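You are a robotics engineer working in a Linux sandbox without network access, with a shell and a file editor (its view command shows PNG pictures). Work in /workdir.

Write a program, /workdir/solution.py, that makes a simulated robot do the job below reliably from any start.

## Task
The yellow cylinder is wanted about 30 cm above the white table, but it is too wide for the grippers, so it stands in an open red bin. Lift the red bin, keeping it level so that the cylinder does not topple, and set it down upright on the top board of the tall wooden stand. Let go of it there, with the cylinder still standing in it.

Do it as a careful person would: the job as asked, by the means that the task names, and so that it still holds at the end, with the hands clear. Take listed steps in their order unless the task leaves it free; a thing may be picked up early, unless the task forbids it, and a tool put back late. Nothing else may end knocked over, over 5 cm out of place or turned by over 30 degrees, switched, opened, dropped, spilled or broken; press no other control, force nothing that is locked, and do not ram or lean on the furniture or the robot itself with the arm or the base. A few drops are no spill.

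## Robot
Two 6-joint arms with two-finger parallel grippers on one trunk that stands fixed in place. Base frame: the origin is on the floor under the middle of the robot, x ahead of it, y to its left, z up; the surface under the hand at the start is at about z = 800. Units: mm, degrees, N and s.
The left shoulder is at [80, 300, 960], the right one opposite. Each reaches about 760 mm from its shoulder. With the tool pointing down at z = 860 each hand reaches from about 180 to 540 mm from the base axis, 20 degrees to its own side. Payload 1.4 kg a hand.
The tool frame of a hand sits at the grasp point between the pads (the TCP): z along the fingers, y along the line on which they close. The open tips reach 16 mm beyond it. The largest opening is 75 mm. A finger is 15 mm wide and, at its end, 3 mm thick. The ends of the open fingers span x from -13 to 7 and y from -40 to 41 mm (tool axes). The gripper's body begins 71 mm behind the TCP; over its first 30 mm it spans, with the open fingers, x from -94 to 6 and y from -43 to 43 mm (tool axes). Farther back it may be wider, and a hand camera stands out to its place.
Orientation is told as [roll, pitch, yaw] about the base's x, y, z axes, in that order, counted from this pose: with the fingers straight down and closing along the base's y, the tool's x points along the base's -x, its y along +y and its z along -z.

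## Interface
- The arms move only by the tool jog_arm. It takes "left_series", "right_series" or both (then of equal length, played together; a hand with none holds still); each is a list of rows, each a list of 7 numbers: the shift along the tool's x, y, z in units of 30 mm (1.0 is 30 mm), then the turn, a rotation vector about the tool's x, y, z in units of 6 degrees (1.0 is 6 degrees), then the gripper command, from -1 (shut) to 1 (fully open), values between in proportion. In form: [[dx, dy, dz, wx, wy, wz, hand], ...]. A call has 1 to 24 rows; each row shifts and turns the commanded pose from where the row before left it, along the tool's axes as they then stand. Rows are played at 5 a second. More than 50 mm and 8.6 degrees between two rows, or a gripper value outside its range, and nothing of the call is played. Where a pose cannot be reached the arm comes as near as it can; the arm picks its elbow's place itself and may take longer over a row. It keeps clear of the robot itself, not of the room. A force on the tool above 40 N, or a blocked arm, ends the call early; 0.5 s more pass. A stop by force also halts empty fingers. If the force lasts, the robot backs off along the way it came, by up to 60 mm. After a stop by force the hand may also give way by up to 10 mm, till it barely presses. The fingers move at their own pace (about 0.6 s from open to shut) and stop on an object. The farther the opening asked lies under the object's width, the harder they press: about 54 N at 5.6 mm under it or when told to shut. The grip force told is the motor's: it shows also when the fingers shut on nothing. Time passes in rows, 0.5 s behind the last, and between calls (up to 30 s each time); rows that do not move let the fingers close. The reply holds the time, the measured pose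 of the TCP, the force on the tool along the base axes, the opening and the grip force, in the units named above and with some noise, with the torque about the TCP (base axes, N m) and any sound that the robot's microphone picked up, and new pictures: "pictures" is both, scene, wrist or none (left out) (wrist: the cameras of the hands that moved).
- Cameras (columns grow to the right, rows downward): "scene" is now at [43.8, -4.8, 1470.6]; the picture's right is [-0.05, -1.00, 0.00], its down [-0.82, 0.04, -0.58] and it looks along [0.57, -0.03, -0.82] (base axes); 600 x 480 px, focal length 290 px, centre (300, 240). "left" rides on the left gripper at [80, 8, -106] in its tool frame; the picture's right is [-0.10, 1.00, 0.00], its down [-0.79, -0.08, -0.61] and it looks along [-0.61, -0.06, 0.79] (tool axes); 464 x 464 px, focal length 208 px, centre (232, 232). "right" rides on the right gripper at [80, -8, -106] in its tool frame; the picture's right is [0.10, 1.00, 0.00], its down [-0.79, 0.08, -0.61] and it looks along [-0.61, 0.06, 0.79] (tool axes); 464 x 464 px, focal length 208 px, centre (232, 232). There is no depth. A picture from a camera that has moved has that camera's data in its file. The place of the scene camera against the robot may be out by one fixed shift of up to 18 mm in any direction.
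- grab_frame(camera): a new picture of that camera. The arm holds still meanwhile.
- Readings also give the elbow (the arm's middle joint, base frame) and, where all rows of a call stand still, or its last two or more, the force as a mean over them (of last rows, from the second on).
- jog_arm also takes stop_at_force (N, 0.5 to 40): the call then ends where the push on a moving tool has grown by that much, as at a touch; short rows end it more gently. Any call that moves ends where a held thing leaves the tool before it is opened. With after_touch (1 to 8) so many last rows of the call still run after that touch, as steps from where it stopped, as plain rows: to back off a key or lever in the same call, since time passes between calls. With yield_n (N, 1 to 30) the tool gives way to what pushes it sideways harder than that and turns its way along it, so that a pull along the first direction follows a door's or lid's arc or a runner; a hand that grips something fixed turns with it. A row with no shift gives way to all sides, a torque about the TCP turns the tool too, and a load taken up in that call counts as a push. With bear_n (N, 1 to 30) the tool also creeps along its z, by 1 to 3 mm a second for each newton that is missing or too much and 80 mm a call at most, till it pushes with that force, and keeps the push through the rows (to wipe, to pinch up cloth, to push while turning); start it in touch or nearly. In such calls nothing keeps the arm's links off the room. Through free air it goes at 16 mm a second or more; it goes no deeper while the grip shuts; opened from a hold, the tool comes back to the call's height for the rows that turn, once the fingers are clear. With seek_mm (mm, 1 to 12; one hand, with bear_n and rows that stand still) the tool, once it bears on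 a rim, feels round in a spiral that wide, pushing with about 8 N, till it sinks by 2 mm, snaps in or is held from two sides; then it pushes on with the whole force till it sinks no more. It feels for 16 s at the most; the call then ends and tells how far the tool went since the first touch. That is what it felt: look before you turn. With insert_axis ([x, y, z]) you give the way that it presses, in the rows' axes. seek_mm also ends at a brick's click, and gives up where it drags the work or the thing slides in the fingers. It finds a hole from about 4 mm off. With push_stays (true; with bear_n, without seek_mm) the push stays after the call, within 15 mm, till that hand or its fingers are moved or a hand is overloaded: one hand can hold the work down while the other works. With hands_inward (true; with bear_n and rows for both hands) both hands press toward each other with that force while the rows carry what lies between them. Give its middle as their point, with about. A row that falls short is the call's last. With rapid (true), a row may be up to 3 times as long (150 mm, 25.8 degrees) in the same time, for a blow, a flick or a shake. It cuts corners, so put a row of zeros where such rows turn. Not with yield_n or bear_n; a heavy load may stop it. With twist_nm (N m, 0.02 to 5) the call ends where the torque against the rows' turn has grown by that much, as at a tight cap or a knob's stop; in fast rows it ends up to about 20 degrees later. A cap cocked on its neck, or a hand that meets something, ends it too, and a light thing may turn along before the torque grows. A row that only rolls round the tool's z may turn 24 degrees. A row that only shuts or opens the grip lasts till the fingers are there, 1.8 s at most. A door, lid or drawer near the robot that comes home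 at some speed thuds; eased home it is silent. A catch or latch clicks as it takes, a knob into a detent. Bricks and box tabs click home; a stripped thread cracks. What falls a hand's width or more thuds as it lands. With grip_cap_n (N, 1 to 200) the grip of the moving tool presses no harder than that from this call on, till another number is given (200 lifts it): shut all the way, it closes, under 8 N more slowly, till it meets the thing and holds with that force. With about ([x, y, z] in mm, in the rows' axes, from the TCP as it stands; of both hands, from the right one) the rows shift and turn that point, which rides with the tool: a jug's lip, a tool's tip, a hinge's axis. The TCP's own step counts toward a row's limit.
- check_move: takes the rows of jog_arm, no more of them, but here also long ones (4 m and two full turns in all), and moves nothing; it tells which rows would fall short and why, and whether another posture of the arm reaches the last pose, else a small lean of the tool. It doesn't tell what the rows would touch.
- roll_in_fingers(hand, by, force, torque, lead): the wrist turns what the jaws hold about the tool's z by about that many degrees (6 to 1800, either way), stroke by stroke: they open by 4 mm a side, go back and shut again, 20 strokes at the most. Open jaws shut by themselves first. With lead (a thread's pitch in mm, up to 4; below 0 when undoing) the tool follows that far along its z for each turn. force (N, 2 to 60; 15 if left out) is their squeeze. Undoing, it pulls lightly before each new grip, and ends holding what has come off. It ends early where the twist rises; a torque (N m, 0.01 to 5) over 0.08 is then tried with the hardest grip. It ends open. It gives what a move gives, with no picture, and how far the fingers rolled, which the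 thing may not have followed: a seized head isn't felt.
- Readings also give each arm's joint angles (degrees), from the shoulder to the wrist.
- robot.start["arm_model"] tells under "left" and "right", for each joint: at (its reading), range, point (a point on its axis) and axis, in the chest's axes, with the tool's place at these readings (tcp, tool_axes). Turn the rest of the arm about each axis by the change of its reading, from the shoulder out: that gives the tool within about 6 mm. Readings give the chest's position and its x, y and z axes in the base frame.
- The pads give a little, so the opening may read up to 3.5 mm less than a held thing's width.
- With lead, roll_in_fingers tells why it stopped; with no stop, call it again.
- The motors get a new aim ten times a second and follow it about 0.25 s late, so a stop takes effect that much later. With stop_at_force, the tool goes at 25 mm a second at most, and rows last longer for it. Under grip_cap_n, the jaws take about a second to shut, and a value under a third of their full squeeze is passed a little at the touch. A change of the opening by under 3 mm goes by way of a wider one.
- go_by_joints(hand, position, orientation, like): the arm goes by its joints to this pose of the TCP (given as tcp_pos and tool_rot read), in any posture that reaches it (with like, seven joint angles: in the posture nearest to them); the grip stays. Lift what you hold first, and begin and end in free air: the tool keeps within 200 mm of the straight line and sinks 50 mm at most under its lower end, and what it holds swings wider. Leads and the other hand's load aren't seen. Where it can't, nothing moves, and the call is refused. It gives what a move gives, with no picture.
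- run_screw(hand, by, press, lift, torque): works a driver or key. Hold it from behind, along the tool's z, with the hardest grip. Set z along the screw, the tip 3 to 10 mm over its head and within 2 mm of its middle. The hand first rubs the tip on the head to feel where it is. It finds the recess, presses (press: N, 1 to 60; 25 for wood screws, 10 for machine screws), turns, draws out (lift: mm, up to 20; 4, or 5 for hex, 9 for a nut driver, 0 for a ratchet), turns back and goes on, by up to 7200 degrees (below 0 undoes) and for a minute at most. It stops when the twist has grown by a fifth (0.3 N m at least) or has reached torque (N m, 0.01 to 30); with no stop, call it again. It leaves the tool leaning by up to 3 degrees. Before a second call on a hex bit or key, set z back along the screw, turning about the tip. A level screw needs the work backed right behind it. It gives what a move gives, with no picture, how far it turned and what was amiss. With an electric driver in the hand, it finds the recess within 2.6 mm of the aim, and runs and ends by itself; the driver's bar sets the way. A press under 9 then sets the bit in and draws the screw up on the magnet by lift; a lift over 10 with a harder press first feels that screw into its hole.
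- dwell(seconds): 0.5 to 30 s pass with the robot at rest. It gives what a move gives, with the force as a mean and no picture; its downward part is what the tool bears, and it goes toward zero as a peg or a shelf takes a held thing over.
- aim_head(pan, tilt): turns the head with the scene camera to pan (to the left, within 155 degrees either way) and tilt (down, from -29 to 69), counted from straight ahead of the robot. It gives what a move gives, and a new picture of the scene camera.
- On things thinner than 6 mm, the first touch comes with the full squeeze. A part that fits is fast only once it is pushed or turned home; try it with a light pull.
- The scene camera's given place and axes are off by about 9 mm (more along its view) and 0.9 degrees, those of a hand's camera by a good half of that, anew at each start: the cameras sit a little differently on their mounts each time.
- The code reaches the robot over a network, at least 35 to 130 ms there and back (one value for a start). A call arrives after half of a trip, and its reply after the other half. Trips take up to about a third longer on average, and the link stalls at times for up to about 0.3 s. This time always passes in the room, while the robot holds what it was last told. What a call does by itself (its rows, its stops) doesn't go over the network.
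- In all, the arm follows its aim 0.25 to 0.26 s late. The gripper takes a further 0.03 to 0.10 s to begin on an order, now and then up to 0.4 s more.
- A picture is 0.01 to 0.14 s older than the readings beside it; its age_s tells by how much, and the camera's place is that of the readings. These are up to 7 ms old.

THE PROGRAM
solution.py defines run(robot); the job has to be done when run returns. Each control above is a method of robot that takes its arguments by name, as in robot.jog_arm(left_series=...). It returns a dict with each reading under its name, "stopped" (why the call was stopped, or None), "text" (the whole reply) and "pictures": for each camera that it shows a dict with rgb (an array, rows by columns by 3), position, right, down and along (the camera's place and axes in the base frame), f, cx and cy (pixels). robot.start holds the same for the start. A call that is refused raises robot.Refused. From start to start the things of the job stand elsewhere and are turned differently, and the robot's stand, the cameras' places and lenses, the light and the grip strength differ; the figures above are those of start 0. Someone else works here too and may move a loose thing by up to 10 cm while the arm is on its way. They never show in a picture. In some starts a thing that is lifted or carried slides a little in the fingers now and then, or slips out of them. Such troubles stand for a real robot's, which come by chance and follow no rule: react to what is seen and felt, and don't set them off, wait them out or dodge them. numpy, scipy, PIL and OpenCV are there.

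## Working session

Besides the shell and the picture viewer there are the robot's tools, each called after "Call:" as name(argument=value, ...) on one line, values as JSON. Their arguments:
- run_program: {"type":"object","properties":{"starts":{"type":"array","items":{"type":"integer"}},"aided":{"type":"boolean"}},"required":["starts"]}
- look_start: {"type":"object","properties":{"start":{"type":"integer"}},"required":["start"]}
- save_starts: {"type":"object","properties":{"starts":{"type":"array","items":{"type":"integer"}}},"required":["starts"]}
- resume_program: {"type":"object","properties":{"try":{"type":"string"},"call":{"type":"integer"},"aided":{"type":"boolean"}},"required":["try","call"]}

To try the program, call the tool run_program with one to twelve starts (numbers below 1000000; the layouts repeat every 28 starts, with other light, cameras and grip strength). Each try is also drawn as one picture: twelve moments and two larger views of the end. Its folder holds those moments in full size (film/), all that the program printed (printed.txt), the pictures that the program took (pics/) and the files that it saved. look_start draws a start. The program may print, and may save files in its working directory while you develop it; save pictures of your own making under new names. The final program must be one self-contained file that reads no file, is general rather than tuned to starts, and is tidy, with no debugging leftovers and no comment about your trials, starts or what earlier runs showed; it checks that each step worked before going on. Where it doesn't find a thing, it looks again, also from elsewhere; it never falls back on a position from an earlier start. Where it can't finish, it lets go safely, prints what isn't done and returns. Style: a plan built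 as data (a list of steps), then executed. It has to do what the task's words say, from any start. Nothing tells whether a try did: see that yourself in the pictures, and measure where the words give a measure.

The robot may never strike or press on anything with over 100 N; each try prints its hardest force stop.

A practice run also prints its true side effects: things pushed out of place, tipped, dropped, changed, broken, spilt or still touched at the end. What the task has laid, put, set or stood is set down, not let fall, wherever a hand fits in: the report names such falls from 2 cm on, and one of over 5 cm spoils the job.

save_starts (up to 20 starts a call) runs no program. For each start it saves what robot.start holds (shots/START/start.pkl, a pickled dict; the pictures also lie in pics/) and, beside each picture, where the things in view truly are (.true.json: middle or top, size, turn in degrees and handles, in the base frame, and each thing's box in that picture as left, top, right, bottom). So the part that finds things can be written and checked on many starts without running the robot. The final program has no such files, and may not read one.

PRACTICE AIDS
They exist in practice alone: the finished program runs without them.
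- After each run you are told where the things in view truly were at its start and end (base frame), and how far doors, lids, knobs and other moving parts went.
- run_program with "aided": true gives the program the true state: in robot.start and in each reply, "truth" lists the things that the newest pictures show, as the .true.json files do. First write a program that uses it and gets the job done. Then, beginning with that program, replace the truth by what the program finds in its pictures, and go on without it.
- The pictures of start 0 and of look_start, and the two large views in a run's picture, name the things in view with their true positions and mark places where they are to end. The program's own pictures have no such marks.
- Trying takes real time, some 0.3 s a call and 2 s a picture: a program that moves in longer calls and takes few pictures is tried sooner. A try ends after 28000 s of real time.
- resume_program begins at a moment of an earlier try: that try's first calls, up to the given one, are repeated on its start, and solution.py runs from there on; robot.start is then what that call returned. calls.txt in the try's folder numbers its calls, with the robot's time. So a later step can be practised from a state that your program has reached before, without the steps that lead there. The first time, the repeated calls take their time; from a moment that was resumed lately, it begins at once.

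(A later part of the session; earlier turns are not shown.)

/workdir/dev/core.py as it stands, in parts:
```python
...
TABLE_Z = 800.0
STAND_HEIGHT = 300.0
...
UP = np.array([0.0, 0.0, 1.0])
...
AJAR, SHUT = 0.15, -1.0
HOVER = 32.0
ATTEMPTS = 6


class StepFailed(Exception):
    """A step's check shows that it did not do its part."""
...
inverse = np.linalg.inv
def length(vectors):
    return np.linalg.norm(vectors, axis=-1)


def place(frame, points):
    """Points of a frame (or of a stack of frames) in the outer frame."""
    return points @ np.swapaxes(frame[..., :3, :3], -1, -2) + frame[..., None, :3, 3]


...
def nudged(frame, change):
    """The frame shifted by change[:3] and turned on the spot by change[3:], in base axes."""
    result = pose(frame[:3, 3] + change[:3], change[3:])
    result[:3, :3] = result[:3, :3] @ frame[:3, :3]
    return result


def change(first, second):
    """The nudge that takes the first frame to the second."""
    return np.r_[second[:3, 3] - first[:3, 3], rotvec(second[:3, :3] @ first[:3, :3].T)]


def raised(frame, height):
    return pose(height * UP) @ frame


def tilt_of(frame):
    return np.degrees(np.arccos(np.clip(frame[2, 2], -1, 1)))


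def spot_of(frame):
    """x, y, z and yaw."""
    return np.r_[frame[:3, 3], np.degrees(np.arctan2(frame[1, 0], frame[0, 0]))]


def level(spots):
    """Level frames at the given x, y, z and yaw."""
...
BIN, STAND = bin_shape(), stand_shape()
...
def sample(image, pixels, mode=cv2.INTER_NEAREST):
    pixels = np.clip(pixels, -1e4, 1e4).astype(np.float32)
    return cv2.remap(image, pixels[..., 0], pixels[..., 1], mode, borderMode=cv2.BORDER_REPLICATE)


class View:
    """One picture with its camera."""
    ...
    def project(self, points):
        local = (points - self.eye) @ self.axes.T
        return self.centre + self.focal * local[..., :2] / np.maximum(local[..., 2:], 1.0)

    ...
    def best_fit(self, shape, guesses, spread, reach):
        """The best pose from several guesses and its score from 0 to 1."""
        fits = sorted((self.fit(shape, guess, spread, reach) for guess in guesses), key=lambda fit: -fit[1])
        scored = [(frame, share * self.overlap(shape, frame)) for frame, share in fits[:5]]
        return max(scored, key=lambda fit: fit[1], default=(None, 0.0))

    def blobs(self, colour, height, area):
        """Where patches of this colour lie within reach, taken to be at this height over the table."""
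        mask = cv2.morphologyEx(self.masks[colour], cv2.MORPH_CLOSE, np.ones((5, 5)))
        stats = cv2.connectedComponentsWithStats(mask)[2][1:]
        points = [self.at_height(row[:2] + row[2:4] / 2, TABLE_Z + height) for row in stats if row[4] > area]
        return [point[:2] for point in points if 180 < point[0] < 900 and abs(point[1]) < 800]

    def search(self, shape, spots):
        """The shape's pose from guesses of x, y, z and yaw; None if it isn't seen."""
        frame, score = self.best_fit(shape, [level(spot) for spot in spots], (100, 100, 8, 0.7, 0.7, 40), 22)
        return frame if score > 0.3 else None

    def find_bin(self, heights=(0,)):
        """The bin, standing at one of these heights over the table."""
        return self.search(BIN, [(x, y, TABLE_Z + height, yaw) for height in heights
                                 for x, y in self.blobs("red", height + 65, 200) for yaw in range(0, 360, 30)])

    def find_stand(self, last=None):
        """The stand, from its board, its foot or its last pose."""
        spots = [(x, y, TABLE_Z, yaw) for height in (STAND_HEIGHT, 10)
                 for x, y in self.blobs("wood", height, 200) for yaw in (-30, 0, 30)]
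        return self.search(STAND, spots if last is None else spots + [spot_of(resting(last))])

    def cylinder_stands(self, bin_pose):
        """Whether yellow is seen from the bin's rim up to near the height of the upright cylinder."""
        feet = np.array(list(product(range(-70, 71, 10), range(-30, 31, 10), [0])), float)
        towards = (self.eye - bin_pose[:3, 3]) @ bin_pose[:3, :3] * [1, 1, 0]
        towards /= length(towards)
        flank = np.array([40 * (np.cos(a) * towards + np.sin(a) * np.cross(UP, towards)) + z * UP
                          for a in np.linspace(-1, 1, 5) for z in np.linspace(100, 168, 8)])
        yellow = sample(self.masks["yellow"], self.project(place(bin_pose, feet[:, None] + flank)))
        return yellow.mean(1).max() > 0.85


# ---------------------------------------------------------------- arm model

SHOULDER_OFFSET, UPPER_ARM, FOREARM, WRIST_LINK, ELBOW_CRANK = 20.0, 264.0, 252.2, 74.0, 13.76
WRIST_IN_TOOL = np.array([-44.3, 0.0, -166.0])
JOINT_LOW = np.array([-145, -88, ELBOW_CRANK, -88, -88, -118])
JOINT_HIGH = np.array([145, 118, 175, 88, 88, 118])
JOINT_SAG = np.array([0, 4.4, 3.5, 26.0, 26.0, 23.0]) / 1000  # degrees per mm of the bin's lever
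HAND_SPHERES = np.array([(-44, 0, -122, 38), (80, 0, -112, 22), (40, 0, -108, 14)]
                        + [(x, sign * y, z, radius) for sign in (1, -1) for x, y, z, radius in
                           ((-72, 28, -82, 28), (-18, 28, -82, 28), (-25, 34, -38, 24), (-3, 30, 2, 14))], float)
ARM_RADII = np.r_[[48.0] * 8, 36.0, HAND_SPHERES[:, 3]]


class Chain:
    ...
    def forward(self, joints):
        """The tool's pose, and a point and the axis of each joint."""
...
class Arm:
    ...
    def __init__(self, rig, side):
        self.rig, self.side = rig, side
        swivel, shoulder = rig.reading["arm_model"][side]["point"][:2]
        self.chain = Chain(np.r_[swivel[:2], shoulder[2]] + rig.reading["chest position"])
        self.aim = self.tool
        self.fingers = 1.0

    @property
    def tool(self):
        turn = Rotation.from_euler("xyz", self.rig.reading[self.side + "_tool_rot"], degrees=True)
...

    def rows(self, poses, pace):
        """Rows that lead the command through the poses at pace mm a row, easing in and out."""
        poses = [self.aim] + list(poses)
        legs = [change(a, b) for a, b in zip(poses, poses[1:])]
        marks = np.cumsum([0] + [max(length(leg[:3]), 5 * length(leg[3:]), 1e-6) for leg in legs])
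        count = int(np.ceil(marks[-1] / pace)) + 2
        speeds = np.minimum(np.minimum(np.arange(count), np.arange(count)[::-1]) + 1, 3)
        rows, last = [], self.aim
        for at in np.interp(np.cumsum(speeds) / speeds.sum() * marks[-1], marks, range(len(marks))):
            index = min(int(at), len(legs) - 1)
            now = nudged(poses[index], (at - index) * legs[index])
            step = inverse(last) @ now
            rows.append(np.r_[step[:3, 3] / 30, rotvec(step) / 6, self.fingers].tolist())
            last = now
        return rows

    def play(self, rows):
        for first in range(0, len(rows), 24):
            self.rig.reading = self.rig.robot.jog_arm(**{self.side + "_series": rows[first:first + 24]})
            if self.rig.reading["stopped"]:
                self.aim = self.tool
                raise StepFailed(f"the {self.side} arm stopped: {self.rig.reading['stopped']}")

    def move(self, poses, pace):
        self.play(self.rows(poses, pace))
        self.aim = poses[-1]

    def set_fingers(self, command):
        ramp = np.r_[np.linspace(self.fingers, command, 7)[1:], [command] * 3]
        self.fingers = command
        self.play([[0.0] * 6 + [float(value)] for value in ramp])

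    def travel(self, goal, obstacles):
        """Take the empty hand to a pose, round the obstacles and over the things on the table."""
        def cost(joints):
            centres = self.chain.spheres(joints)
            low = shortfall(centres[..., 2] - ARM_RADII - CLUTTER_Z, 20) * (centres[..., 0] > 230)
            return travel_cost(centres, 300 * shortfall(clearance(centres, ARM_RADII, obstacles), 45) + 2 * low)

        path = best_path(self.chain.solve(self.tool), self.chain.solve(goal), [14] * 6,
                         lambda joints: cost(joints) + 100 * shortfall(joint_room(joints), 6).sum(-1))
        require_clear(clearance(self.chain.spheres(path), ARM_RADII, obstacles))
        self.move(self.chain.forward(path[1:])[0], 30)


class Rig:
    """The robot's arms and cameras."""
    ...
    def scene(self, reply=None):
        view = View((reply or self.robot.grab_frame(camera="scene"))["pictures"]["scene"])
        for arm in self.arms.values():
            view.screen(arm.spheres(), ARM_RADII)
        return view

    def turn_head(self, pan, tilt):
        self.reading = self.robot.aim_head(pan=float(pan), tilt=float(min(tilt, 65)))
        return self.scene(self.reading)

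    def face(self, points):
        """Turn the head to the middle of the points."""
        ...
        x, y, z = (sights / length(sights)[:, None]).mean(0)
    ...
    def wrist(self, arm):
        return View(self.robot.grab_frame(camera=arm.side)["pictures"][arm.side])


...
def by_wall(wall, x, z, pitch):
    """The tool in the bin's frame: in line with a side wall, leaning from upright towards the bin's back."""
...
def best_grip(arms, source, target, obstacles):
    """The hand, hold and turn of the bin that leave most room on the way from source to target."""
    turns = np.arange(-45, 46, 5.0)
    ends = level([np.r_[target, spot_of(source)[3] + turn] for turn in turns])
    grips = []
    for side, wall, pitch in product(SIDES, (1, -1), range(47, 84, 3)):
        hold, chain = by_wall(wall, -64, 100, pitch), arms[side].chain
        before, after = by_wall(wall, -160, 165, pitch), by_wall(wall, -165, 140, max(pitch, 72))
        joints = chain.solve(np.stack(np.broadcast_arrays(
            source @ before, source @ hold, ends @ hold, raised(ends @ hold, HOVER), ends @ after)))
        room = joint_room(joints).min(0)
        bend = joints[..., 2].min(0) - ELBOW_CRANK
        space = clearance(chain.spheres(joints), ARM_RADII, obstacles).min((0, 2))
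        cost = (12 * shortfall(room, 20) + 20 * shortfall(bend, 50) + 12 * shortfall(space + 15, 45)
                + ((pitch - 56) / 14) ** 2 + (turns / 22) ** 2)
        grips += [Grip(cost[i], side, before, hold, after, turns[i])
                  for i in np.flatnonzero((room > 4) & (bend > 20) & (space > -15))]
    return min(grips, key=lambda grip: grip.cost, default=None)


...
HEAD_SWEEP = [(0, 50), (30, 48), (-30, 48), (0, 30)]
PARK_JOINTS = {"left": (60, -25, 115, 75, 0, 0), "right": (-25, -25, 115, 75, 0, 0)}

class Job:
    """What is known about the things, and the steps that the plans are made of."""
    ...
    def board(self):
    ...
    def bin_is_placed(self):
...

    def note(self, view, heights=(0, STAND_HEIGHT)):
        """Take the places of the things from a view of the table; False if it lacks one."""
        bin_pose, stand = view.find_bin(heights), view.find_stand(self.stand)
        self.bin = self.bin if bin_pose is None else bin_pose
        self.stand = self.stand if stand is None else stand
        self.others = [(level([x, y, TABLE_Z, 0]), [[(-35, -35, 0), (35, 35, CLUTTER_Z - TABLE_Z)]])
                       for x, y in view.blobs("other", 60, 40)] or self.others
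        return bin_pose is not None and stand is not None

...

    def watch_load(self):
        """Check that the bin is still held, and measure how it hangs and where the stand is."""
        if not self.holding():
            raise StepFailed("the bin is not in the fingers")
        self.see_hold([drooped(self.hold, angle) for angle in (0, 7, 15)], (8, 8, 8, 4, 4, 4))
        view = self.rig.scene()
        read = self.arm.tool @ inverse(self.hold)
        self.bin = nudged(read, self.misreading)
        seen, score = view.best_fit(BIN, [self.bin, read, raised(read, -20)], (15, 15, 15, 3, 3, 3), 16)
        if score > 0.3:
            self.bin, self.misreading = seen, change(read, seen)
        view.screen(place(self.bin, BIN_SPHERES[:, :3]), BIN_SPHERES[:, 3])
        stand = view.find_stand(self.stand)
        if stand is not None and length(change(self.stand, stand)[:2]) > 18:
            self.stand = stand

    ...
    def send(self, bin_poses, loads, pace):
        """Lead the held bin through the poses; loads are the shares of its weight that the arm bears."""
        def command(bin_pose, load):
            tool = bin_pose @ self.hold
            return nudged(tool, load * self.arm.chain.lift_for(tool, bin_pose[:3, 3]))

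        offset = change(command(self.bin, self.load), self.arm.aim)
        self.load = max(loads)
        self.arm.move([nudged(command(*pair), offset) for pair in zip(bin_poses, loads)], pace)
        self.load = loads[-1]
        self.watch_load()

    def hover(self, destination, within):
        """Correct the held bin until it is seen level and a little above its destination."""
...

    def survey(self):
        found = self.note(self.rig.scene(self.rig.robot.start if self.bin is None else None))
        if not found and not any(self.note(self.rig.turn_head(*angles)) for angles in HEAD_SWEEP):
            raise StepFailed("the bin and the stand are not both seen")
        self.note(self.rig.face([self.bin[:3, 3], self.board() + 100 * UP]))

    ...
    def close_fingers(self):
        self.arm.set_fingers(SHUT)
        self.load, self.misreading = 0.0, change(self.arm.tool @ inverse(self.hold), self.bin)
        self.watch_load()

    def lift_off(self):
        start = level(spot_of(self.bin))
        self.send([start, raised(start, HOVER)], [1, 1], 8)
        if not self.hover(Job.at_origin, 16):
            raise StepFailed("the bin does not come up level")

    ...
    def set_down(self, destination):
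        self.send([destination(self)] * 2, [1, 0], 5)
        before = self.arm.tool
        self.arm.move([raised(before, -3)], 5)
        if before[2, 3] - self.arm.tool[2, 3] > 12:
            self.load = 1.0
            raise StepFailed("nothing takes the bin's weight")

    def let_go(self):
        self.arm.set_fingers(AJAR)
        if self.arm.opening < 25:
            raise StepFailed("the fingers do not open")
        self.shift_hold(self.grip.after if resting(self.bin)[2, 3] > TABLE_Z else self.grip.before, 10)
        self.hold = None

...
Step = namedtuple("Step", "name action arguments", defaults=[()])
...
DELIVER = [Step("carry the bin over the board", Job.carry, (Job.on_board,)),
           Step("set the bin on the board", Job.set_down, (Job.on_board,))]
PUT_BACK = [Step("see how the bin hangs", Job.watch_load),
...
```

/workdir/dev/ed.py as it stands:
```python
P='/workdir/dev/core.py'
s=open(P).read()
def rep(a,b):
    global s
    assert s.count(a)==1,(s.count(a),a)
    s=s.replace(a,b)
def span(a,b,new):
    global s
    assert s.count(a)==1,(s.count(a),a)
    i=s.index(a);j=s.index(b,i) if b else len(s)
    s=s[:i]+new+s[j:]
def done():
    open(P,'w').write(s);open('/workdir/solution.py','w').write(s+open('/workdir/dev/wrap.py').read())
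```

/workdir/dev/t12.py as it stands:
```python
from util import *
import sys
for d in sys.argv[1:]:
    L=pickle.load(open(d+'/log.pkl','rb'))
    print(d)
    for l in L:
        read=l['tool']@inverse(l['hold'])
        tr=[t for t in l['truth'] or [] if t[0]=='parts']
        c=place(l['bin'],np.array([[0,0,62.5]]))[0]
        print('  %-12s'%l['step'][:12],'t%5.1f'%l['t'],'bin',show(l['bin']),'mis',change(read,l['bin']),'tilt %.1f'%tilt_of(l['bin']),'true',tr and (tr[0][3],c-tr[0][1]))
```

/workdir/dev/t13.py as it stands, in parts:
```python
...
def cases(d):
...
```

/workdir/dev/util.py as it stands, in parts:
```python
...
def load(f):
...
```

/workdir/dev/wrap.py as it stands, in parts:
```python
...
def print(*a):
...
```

```bash
cd /workdir/dev; for d in ../runs/007_start{2,3,4,5,8} ../runs/008_start{6,7,12,13,15,17,18}; do python t12.py $d | head -3 | cut -c1-170; done; python t12.py ../runs/008_start11 | head -12| cut -c1-170
```

```text
../runs/007_start2
  grip the wal t 39.3 bin [352.2 124.6 798.3  -1.1   0.7  -1.6] mis [ 0.2 -9.8 -1.5  3.   0.1 -2.2] tilt 1.3 true (0, array([ 12. , -12.2,  -2.2]))
  lift the bin t 43.4 bin [349.5 124.6 819.1  -1.2   0.6  -0.4] mis [ -0.8 -10.   -3.2   3.    0.4  -2.1] tilt 1.4 true (1, array([ 12.2, -12. ,  -2.4]))
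../runs/007_start3
  grip the wal t 27.6 bin [519.2 368.3 799.8  -0.1   0.4  -2.2] mis [ 4.4 10.7  0.7  3.  -0.2  0.3] tilt 0.4 true (0, array([11.6,  1.4, -0.7]))
  lift the bin t 31.4 bin [522.5 371.2 826.    1.1   0.1  -2.6] mis [ 4.9 12.  -1.   3.3 -0.   0.4] tilt 1.1 true (1, array([12.5,  2. ,  0.5]))
../runs/007_start4
  grip the wal t 29.6 bin [555.2  77.  813.   -0.7   0.4   1.9] mis [ 5.6 -8.   5.  -4.5  1.6 -1.8] tilt 0.9 true (0, array([ 6.6, -1.2, 12.5]))
  lift the bin t 34.0 bin [555.   77.6 832.7  -1.2   1.    2. ] mis [  3.5 -10.5   2.7  -4.6   2.2  -2.4] tilt 1.6 true (1, array([ 6. , -1.1, 15.1]))
../runs/007_start5
  grip the wal t 32.5 bin [444.9 -98.3 799.8  -0.4   0.5  -1.4] mis [-16.9  20.7  -2.5   2.8  -1.8   2.6] tilt 0.7 true (0, array([-2.5,  3.1,  0.3]))
  lift the bin t 35.8 bin [444.2 -99.8 830.   -0.3   0.4  -1.7] mis [-17.3  22.5  -2.    3.   -1.5   3.5] tilt 0.5 true (1, array([-2.3,  3.5,  1.5]))
../runs/007_start8
  grip the wal t 33.9 bin [466.7 249.9 797.8   0.2   1.3   3.5] mis [19.5  7.  -4.3  0.2  0.5  0.3] tilt 1.3 true (0, array([19.1, 15.8, -1.7]))
  lift the bin t 38.0 bin [467.8 251.3 815.5  -0.9   0.2   4.5] mis [19.2  6.7 -7.2  0.6  0.4  0.5] tilt 1.0 true (2, array([19. , 16.3, -1. ]))
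../runs/008_start6
  grip the wal t 30.2 bin [523.   61.5 806.2   0.1   0.9   2.5] mis [ 6.4 -4.7 -6.1 -1.2  0.9  0.2] tilt 0.9 true (0, array([14. ,  3.4,  5.7]))
  lift the bin t 34.4 bin [523.4  55.8 823.7  -2.8   1.    2.9] mis [ 5.4 -7.1 -8.6 -2.   1.2  0.4] tilt 3.0 true (3, array([13.3,  2.9,  8.1]))
../runs/008_start7
  grip the wal t 32.1 bin [499.8 209.1 817.3  -1.7   0.    0.7] mis [-4.7 18.9  1.8 -1.6  0.9  1.1] tilt 1.7 true (0, array([ 2.8, 25.9, 16.8]))
  lift the bin t 36.6 bin [500.8 209.1 831.   -2.2   0.6   1.7] mis [-6.  19.6 -3.8 -2.   1.5  1.7] tilt 2.2 true (1, array([ 4.3, 26.5, 15.4]))
../runs/008_start12
  grip the wal t 65.7 bin [513.4 -61.6 819.   -1.2   0.5  -5.6] mis [ 7.7  0.5 37.4  3.5 -2.8 -3.7] tilt 1.3 true (0, array([ 16. , -10.4,  18.5]))
  grip the wal t143.1 bin [567.2 -55.  816.6  -1.7  -0.3  -9.9] mis [11.6  0.8 34.5  2.9 -3.6 -3.9] tilt 1.7 true (0, array([ 18.2, -11.2,  16. ]))
../runs/008_start13
  grip the wal t 28.1 bin [457.8 328.2 802.6   1.9  -1.2  -2. ] mis [ 14.4 -12.  -16.9  -1.2   1.7   0.4] tilt 2.2 true (0, array([ 8.5, -3.8,  2.1]))
  lift the bin t 32.2 bin [461.6 328.8 829.6  -0.6   0.2  -1.9] mis [ 11.9 -16.2 -19.4  -2.9   2.3   0.2] tilt 0.6 true (1, array([ 7.8, -3.5,  2.1]))
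../runs/008_start15
  grip the wal t 44.3 bin [542.1  18.8 808.9  -0.7   1.    2.4] mis [-23.   16.6  30.3  -0.7  -2.5   2.5] tilt 1.2 true (0, array([-6.9, 12.6,  8.4]))
  lift the bin t 48.6 bin [543.9  18.4 832.1  -0.6  -0.    2.6] mis [-22.7  15.4  28.5  -0.8  -2.6   2.6] tilt 0.6 true (1, array([-7.1, 13.1,  9.6]))
../runs/008_start17
  grip the wal t 30.8 bin [547.5 122.9 806.   -1.6   0.5   1. ] mis [-13.3   4.6   9.6  -1.5  -0.7   2. ] tilt 1.6 true (0, array([-3. ,  2.6,  5.5]))
  lift the bin t 35.2 bin [539.7 119.5 817.8  -2.8   3.1   1.7] mis [-15.9   3.6   9.5  -1.8  -0.4   2.7] tilt 4.2 true (3, array([-4. ,  2.6,  8.1]))
../runs/008_start18
  grip the wal t 30.2 bin [525.4 129.8 792.2  -0.5   1.5   2.4] mis [ -0.6 -13.9 -11.9  -0.5   0.9  -0.4] tilt 1.5 true (0, array([ 1.9, -7.6, -8.3]))
  lift the bin t 34.6 bin [530.2 133.5 805.   -0.6   0.3   3.1] mis [  2.  -13.4 -18.4  -0.1   0.8  -0.4] tilt 0.7 true (1, array([  4.5,  -5.8, -10.5]))
../runs/008_start11
  grip the wal t 34.4 bin [572.7 225.7 794.3  -1.3   0.8   3. ] mis [ 22.5 -11.2 -43.   -8.4   2.1   2.7] tilt 1.5 true (0, array([21.4, 11.1, -6.3]))
  carry the bi t 45.6 bin [557.3 215.8 797.5  -4.2   2.5   1.1] mis [ 26.1 -11.  -46.7  -8.5   1.6   2.9] tilt 4.9 true (4, array([ 24.9,  13.5, -11.2]))
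  carry the bi t 48.2 bin [568.1 226.8 817.8  -0.5   0.1   0. ] mis [ 27.4  -7.9 -49.9  -8.2   1.9   2.8] tilt 0.6 true (0, array([26.2, 13.4, -9.7]))
  carry the bi t 50.3 bin [568.4 231.4 822.9   0.1  -0.3  -0.2] mis [ 28.2  -6.8 -52.1  -7.9   1.6   2.6] tilt 0.3 true (0, array([ 27.1,  14.4, -10.6]))
  set the bin  t 55.6 bin [561.  228.6 789.7  -1.    1.2   0.3] mis [ 30.   -7.4 -50.4  -7.8   1.2   1.9] tilt 1.5 true (2, array([ 28.3,  14.7, -13.8]))
  grip the wal t100.9 bin [557.6 234.  792.8  -1.3   0.6   2.5] mis [ 23.3 -10.9 -43.4  -8.3   2.2   2.8] tilt 1.4 true (0, array([22.2, 11.4, -7.8]))
  lift the bin t105.3 bin [560.4 231.4 811.4  -1.8  -0.4   2.5] mis [ 24.1  -9.7 -49.   -8.6   2.3   2.7] tilt 1.9 true (1, array([23.8, 12.4, -7.2]))
  lift the bin t107.6 bin [557.9 226.6 829.   -0.    0.1   0.5] mis [ 26.9  -8.5 -50.7  -8.5   2.2   2.7] tilt 0.1 true (1, array([25.9, 12.7, -9.5]))
  grip the wal t154.0 bin [540.3 190.1 796.9  -1.4   0.   11.8] mis [ 20.9 -14.6 -41.5  -8.    1.6   1.7] tilt 1.4 true (0, array([18. ,  7.6, -3.6]))
  carry the bi t164.0 bin [532.3 177.5 799.8  -1.7   2.2  10.1] mis [ 20.3 -16.4 -42.8  -8.1   1.6   2.1] tilt 2.8 true (2, array([18.3,  8.8, -3.8]))
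  carry the bi t166.4 bin [531.2 176.4 802.9  -3.7   2.9  10.6] mis [ 20.1 -15.7 -45.2  -7.9   1.9   2.5] tilt 4.7 true (4, array([19.5,  9. , -4.8]))
```

```bash
cd /workdir/dev; cat > t14.py <<'E'
from t13 import *
runs=[cases(d) for d in sorted(glob.glob('../runs/008_*'))]
for s,ps in ((3,15),(1.5,15),(1,15),(1,8),(0.7,8),(0.5,8)):
    err=[];P=[]
    for C in runs:
        for l,v,f in C:
            read=l['tool']@inverse(l['hold'])
            t=s
            if l['step'].startswith('grip'):
                mis=change(read,level(spot_of(l['bin'])));t=.3
            b=nudged(read,mis)
            seen,score=v.best_fit(BIN,[b,raised(b,20),raised(b,-20)],(ps,ps,ps,t,t,3),16)
            if score>.3: mis=change(read,seen);b=seen
            tr=[t for t in l['truth'] or [] if t[0]=='parts']
            if tr and t!=.3: err.append(tilt_of(b)-tr[0][3])
            if l['step'].startswith('set the bin on'): P.append(b[2,3]-l['stand'][2,3]-300)
    err=np.array(err);print(s,ps,len(err),'rms %.2f mean %.2f max %.1f'%(np.sqrt((err**2).mean()),err.mean(),np.abs(err).max()),np.array(P))
E
python t14.py
```

```text
skip ../runs/008_start11 28 23
skip ../runs/008_start18 8 9
3 15 80 rms 0.79 mean -0.17 max 2.5 [ 5.8  2.6  4.9  4.   0.3 -5.3  1.4  0.9  1.9  1.4]
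1.5 15 80 rms 0.67 mean -0.15 max 1.7 [ 3.   2.8  5.2  3.3  0.9 -3.5  4.4  1.4  2.7  3.4]
1 15 80 rms 0.72 mean 0.04 max 2.0 [ 3.6  3.1  2.7  4.9  1.1 -1.7  3.8  1.1  3.9  1.2]
1 8 80 rms 0.73 mean 0.04 max 2.3 [ 2.4  3.1  2.4  3.6  3.5 -9.3  3.6  1.2  3.1  4.2]
0.7 8 80 rms 0.86 mean 0.23 max 3.3 [ 1.9  3.6 -1.3  3.8  5.  -8.1  6.8 -1.   3.5  2.5]
0.5 8 80 rms 0.98 mean 0.37 max 4.2 [ 4.8  4.2  3.9  2.8  3.1 -2.7  4.8 -1.1 -0.5  2.9]
```

```bash
cd /workdir/dev; cp core.py core_v2.py; python - <<'E'
from ed import *
span('''    def find_bin(self''','''    def find_stand''','''    def find_bin(self, yaws):
        """The bin, on the table or at the height of the board, heading near one of these yaws."""
        return self.search(BIN, [(x, y, TABLE_Z + height, yaw) for height in (0, STAND_HEIGHT)
                                 for x, y in self.blobs("red", height + 65, 200) for yaw in yaws])

''')
rep('''        return yellow.mean(1).max() > 0.85
''','''        return yellow.mean(1).max() > 0.85

    def fingertip(self, tip, shank):
        """The pixel near the expected tip that looks most like a dark wedge's point, and its score."""
        at, behind = self.project(np.array([tip, shank]))
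        inward = (behind - at) / length(behind - at)
        grid = np.dstack(np.meshgrid(*[np.arange(-40, 40.1, 0.5)] * 2))
        patch = np.log(sample(self.rgb.max(2), at + grid, cv2.INTER_LINEAR) + 10)
        window = grid[56:-56, 56:-56]
        along, aside = window @ inward, np.abs(window @ (inward[::-1] * [1, -1]))
        depth = np.float32(np.minimum(along, 2 + 0.38 * along - aside))
        scores = cv2.matchTemplate(patch, -np.tanh(depth), cv2.TM_CCOEFF_NORMED, mask=np.float32(np.abs(depth) < 4))
        best = np.unravel_index(np.nan_to_num(scores, posinf=0).argmax(), scores.shape)
        return at + grid[24:-24, 24:-24][best], scores[best]
''')
rep('''        self.fingers = 1.0

''','''        self.fingers = 1.0
        self.camera_error = self.fingertip_error(View(rig.reading["pictures"][side]))

''')
span('''    def rows(self''','''        legs =''','''    def fingertip_error(self, view):
        """How far from their known place the hand's camera puts the open fingertips, in tool axes."""
        tool, half = self.tool, self.opening / 2 + 1.5
        fingers = np.array([[(3.5, sign * half, 17), (-4.5, sign * (half + 3), -8)] for sign in (1, -1)])
        pixels, scores = zip(*(view.fingertip(*place(tool, finger)) for finger in fingers))
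        tips, rays = place(tool, fingers[:, 0]), view.rays(np.array(pixels))
        depths = np.linalg.lstsq(rays.T * [1, -1], tips[0] - tips[1], rcond=None)[0]
        error = (view.eye + rays * depths[:, None] - tips).mean(0) @ tool[:3, :3]
        return error if min(scores) > 0.6 and length(error) < 22 else np.zeros(3)

    def rows(self, poses, pace):
        """Rows that lead from the first pose through the others at pace mm a row, easing in and out."""
''')
rep("rows, last = [], self.aim","rows, last = [], poses[0]")
span('''    def move(self''','''    def set_fingers''','''    def move(self, poses, pace, slack=None):
        """Lead the command through the poses and then, if it is given, straight on to slack."""
        rows = self.rows([self.aim, *poses], pace)
        self.play(rows if slack is None else rows + self.rows([poses[-1], slack], 30))
        self.aim = poses[-1] if slack is None else slack

''')
rep('''        self.move(self.chain.forward(path[1:])[0], 30)''','''        self.aim = self.tool
        self.move(self.chain.forward(path[1:])[0], 30)''')
rep('''        return View(self.robot.grab_frame(camera=arm.side)["pictures"][arm.side])''','''        view = View(self.robot.grab_frame(camera=arm.side)["pictures"][arm.side])
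        view.eye -= arm.tool[:3, :3] @ arm.camera_error
        return view''')
rep('''        hold, chain = by_wall(wall, -64, 100, pitch), arms[side].chain
''','''        height = max(93, 1.7 * pitch - 30)  # a flat hand grips higher, to keep its camera off the table
        hold, chain = by_wall(wall, -71, height, pitch), arms[side].chain
''')
rep('''HOVER = 32.0
''','''HOVER = 32.0
HOLDING_SHARE = 0.8  # of the bin's weight; at rest the joints' friction bears the remainder
''')
span('''    def note(self''','''        self.bin = self.bin if''','''    def note(self, view, turns=(-30, 0, 30)):
        """Take the things' places from a view, trying these turns of the bin; False if it lacks one."""
        heading = 0 if self.bin is None else spot_of(self.bin)[3]
        bin_pose, stand = view.find_bin(heading + np.array(turns)), view.find_stand(self.stand)
''')
rep("def watch_load(self):","def watch_load(self, tilt_spread=1.3):")
rep('''        seen, score = view.best_fit(BIN, [self.bin, read, raised(read, -20)], (15, 15, 15, 3, 3, 3), 16)
''','''        guesses = [raised(self.bin, height) for height in (0, 20, -20)]
        seen, score = view.best_fit(BIN, guesses, (15, 15, 15, tilt_spread, tilt_spread, 3), 16)
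''')
span('''        self.load = max(loads)''','''        self.watch_load()''','''        commands = [nudged(command(*pair), offset) for pair in zip(bin_poses, loads)]
        self.load, at_rest = max(loads), HOLDING_SHARE * loads[-1]
        self.arm.move(commands, pace, slack=nudged(command(bin_poses[-1], at_rest), offset))
        self.load = at_rest
''')
span('''    def survey(self''','''            raise StepFailed("the bin and''','''    def survey(self):
        found = self.note(self.rig.scene(self.rig.robot.start if self.bin is None else None), ALL_ROUND)
        if not found and not any(self.note(self.rig.turn_head(*angles), ALL_ROUND) for angles in HEAD_SWEEP):
''')
rep("self.note(self.rig.face([self.bin[:3, 3], self.board() + 100 * UP]))","self.note(self.rig.face([self.bin[:3, 3], self.board() + 100 * UP]), ALL_ROUND)")
rep('''PARK_JOINTS =''','''ALL_ROUND = range(0, 360, 30)
PARK_JOINTS =''')
span('''        self.load, self.misreading = 0.0''','''        if not self.hover(Job.at_origin''','''        self.load, self.misreading = 0.0, change(self.arm.tool @ inverse(self.hold), level(spot_of(self.bin)))
        self.watch_load(tilt_spread=0.3)

    def take_weight(self):
        start = level(spot_of(self.bin))
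        self.send([start, raised(start, HOVER)], [1, 1], 8)

    def lift_off(self):
        self.take_weight()
''')
rep('''        before = self.arm.tool
''','''        if tilt_of(self.bin) > 3:
            self.send([destination(self)], [0], 5)
        before = self.arm.tool
''')
rep('''    def let_go(self):''','''    def check_seat(self):
        if not self.bin_is_placed():
            self.take_weight()
            raise StepFailed("the bin has not come down on the middle of the board")

    def let_go(self):''')
rep('''Job.set_down, (Job.on_board,))]''','''Job.set_down, (Job.on_board,)),
           Step("check how it stands", Job.check_seat)]''')
done()
E
cat > t15.py <<'E'
from util import *
class Fake:
    def __init__(s,i): s.start=pickle.load(open(f'/workdir/shots/{i}/start.pkl','rb'))
A=[]
for i in range(40):
    r=Rig(Fake(i));A+=[a.camera_error for a in r.arms.values()]
A=np.array(A);print(A.mean(0),A.std(0),(length(A)==0).sum(),length(A).max())
E
python t15.py; python t9.py | cut -c1-110
```

```text
[ 0.7 -0.5  0.7] [5.3 3.4 4.6] 0 17.792759294221124
 0r-59+00:0   |r-59+00:0   r-59+00:0   r-59+00:0   r-53-05:11  r-53-05:11  r-53-05:11  r-59+00:0   r-59+00:0  
 1r-62+00:0   |r-62+00:0   r-62+00:0   r-62+00:0   r-68+00:3   r-74+00:14  r-68+00:3   r-62+00:0   r-62+00:0  
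 2r-50+10:9   |r-56+05:0   r-56+05:2   r-47+10:12     ----       ----       ----    r-50+10:9   r-56+05:2   |r
 3l+68+00:1   |l+68+00:1   l+68+00:1   l+68+00:1   l+68+00:1   l+65-05:3   l+62-05:5   l+65-05:1   l+68+00:1  
 4r-68-05:1   |r-68-05:1   r-68-05:1   r-68-05:1   r-68-05:1   r-68-05:1   r-68-05:1   r-68-05:1   r-68-05:1  
 5r+59+00:0   |r+59+00:0   r+59+00:0   r+59+00:0   r+53+00:11  r+53+00:11  r+53+00:11  r+59+00:0   r+59+00:0  
 6r-62-05:0   |r-62-05:0   r-62-05:0   r-62-05:0   r-62-05:0   r-71+00:4   r-62-05:0   r-62-05:0   r-62-05:0  
 7r-65+00:0   |r-65+00:0   r-71+00:2   r-74+00:2   r-62+00:1   r-71+00:8   r-65+00:1   r-65+00:0   r-65+00:0  
 8r-62+05:0   |r-65+00:0   l+71-15:2   l+68-15:4      ----       ----    r-71+00:13  r-62+05:0   r-62+05:0   |
 9r-68+05:1   |r-74+00:2   l+74-15:3   l+74-15:4   r-77+00:14  r-68+05:4   r-68+05:1   r-68+05:1   r-68+05:1  
10r-71-05:1   |r-71-05:1   r-71-05:1   r-71-05:1   r-71-05:1   r-68-05:2   r-71-05:1   r-71-05:1   r-71-05:1  
11r-71+05:2   |r-77+00:3   l+83-15:7   l+83-15:10  r-74+00:3   r-71+05:2   r-71+05:2   r-71+05:2   r-71+05:2  
12r+59+00:0   |r+59+00:0   r+59+00:0   r+59+00:0   r+53+05:10  r+53+05:10  r+53+05:10  r+59+00:0   r+59+00:0  
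13l+62-10:1   |l+65-05:1   l+65-05:1   l+65-05:1   l+65-05:1   l+56-10:20  r-74+00:15  r-68+10:1   l+65-05:1  
14r-53+05:3   |r-56+00:0   r-56+00:0   r-53+05:3   r-50+05:11     ----    r-53+05:11  r-53+05:3   r-56+00:0   
15r-68-05:1   |r-68-05:1   r-68-05:1   r-68-05:1   r-68-05:1   r-68-05:1   r-68-05:1   r-68-05:1   r-68-05:1  
16r-62+00:0   |r-62+00:0   r-74+00:3   l+68-20:6      ----    r-53+10:16  r-71+00:13  r-62+00:0   r-62+00:0   
17r-68+00:1   |r-68+00:1   r-68+00:1   r-68+00:1   r-68+00:1   r-68+00:1   r-68+00:1   r-68+00:1   r-68+00:1  
18r-65+00:1   |r-65+00:1   r-65+00:1   r-65+00:1   r-65+00:1   r-65+00:1   r-65+00:1   r-65+00:1   r-65+00:1  
19r-62+00:0   |r-62+00:0   r-62+00:0   r-62+00:0   r-62+00:0   r-71+00:4   r-62+00:0   r-62+00:0   r-62+00:0  
20r-62+05:0   |r-65+00:1   l+71-10:2   l+68-15:4      ----       ----    r-71+00:13  r-62+05:0   r-62+05:0   |
21r-68-05:1   |r-68-05:1   r-68-05:1   r-68-05:1   r-68-05:1   r-68-05:1   r-68-05:1   r-68-05:1   r-68-05:1  
22r+62+05:0   |r+62+05:0   r+62+05:0   r+62+05:0   r+62+05:0   r+68+00:4   r+62+05:0   r+62+05:0   r+62+05:0  
23l+68-05:1   |l+68-05:1   l+68-05:1   l+68-05:1   l+68-05:1   l+65-10:7   r-71+15:4   l+68-05:2   l+68-05:1  
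24r-68-05:1   |r-68-05:1   r-68-05:1   r-68-05:1   r-68-05:1   r-68-05:1   r-68-05:1   r-68-05:1   r-68-05:1  
25r-68-05:1   |r-68-05:1   r-68-05:1   r-68-05:1   r-68-05:1   r-68-05:1   r-68-05:1   r-68-05:1   r-68-05:1  
26r-50+10:9   |r-56+00:0   r-65+00:1   r-77+00:25     ----       ----       ----    r-50+10:9   r-56+00:0   |r
```

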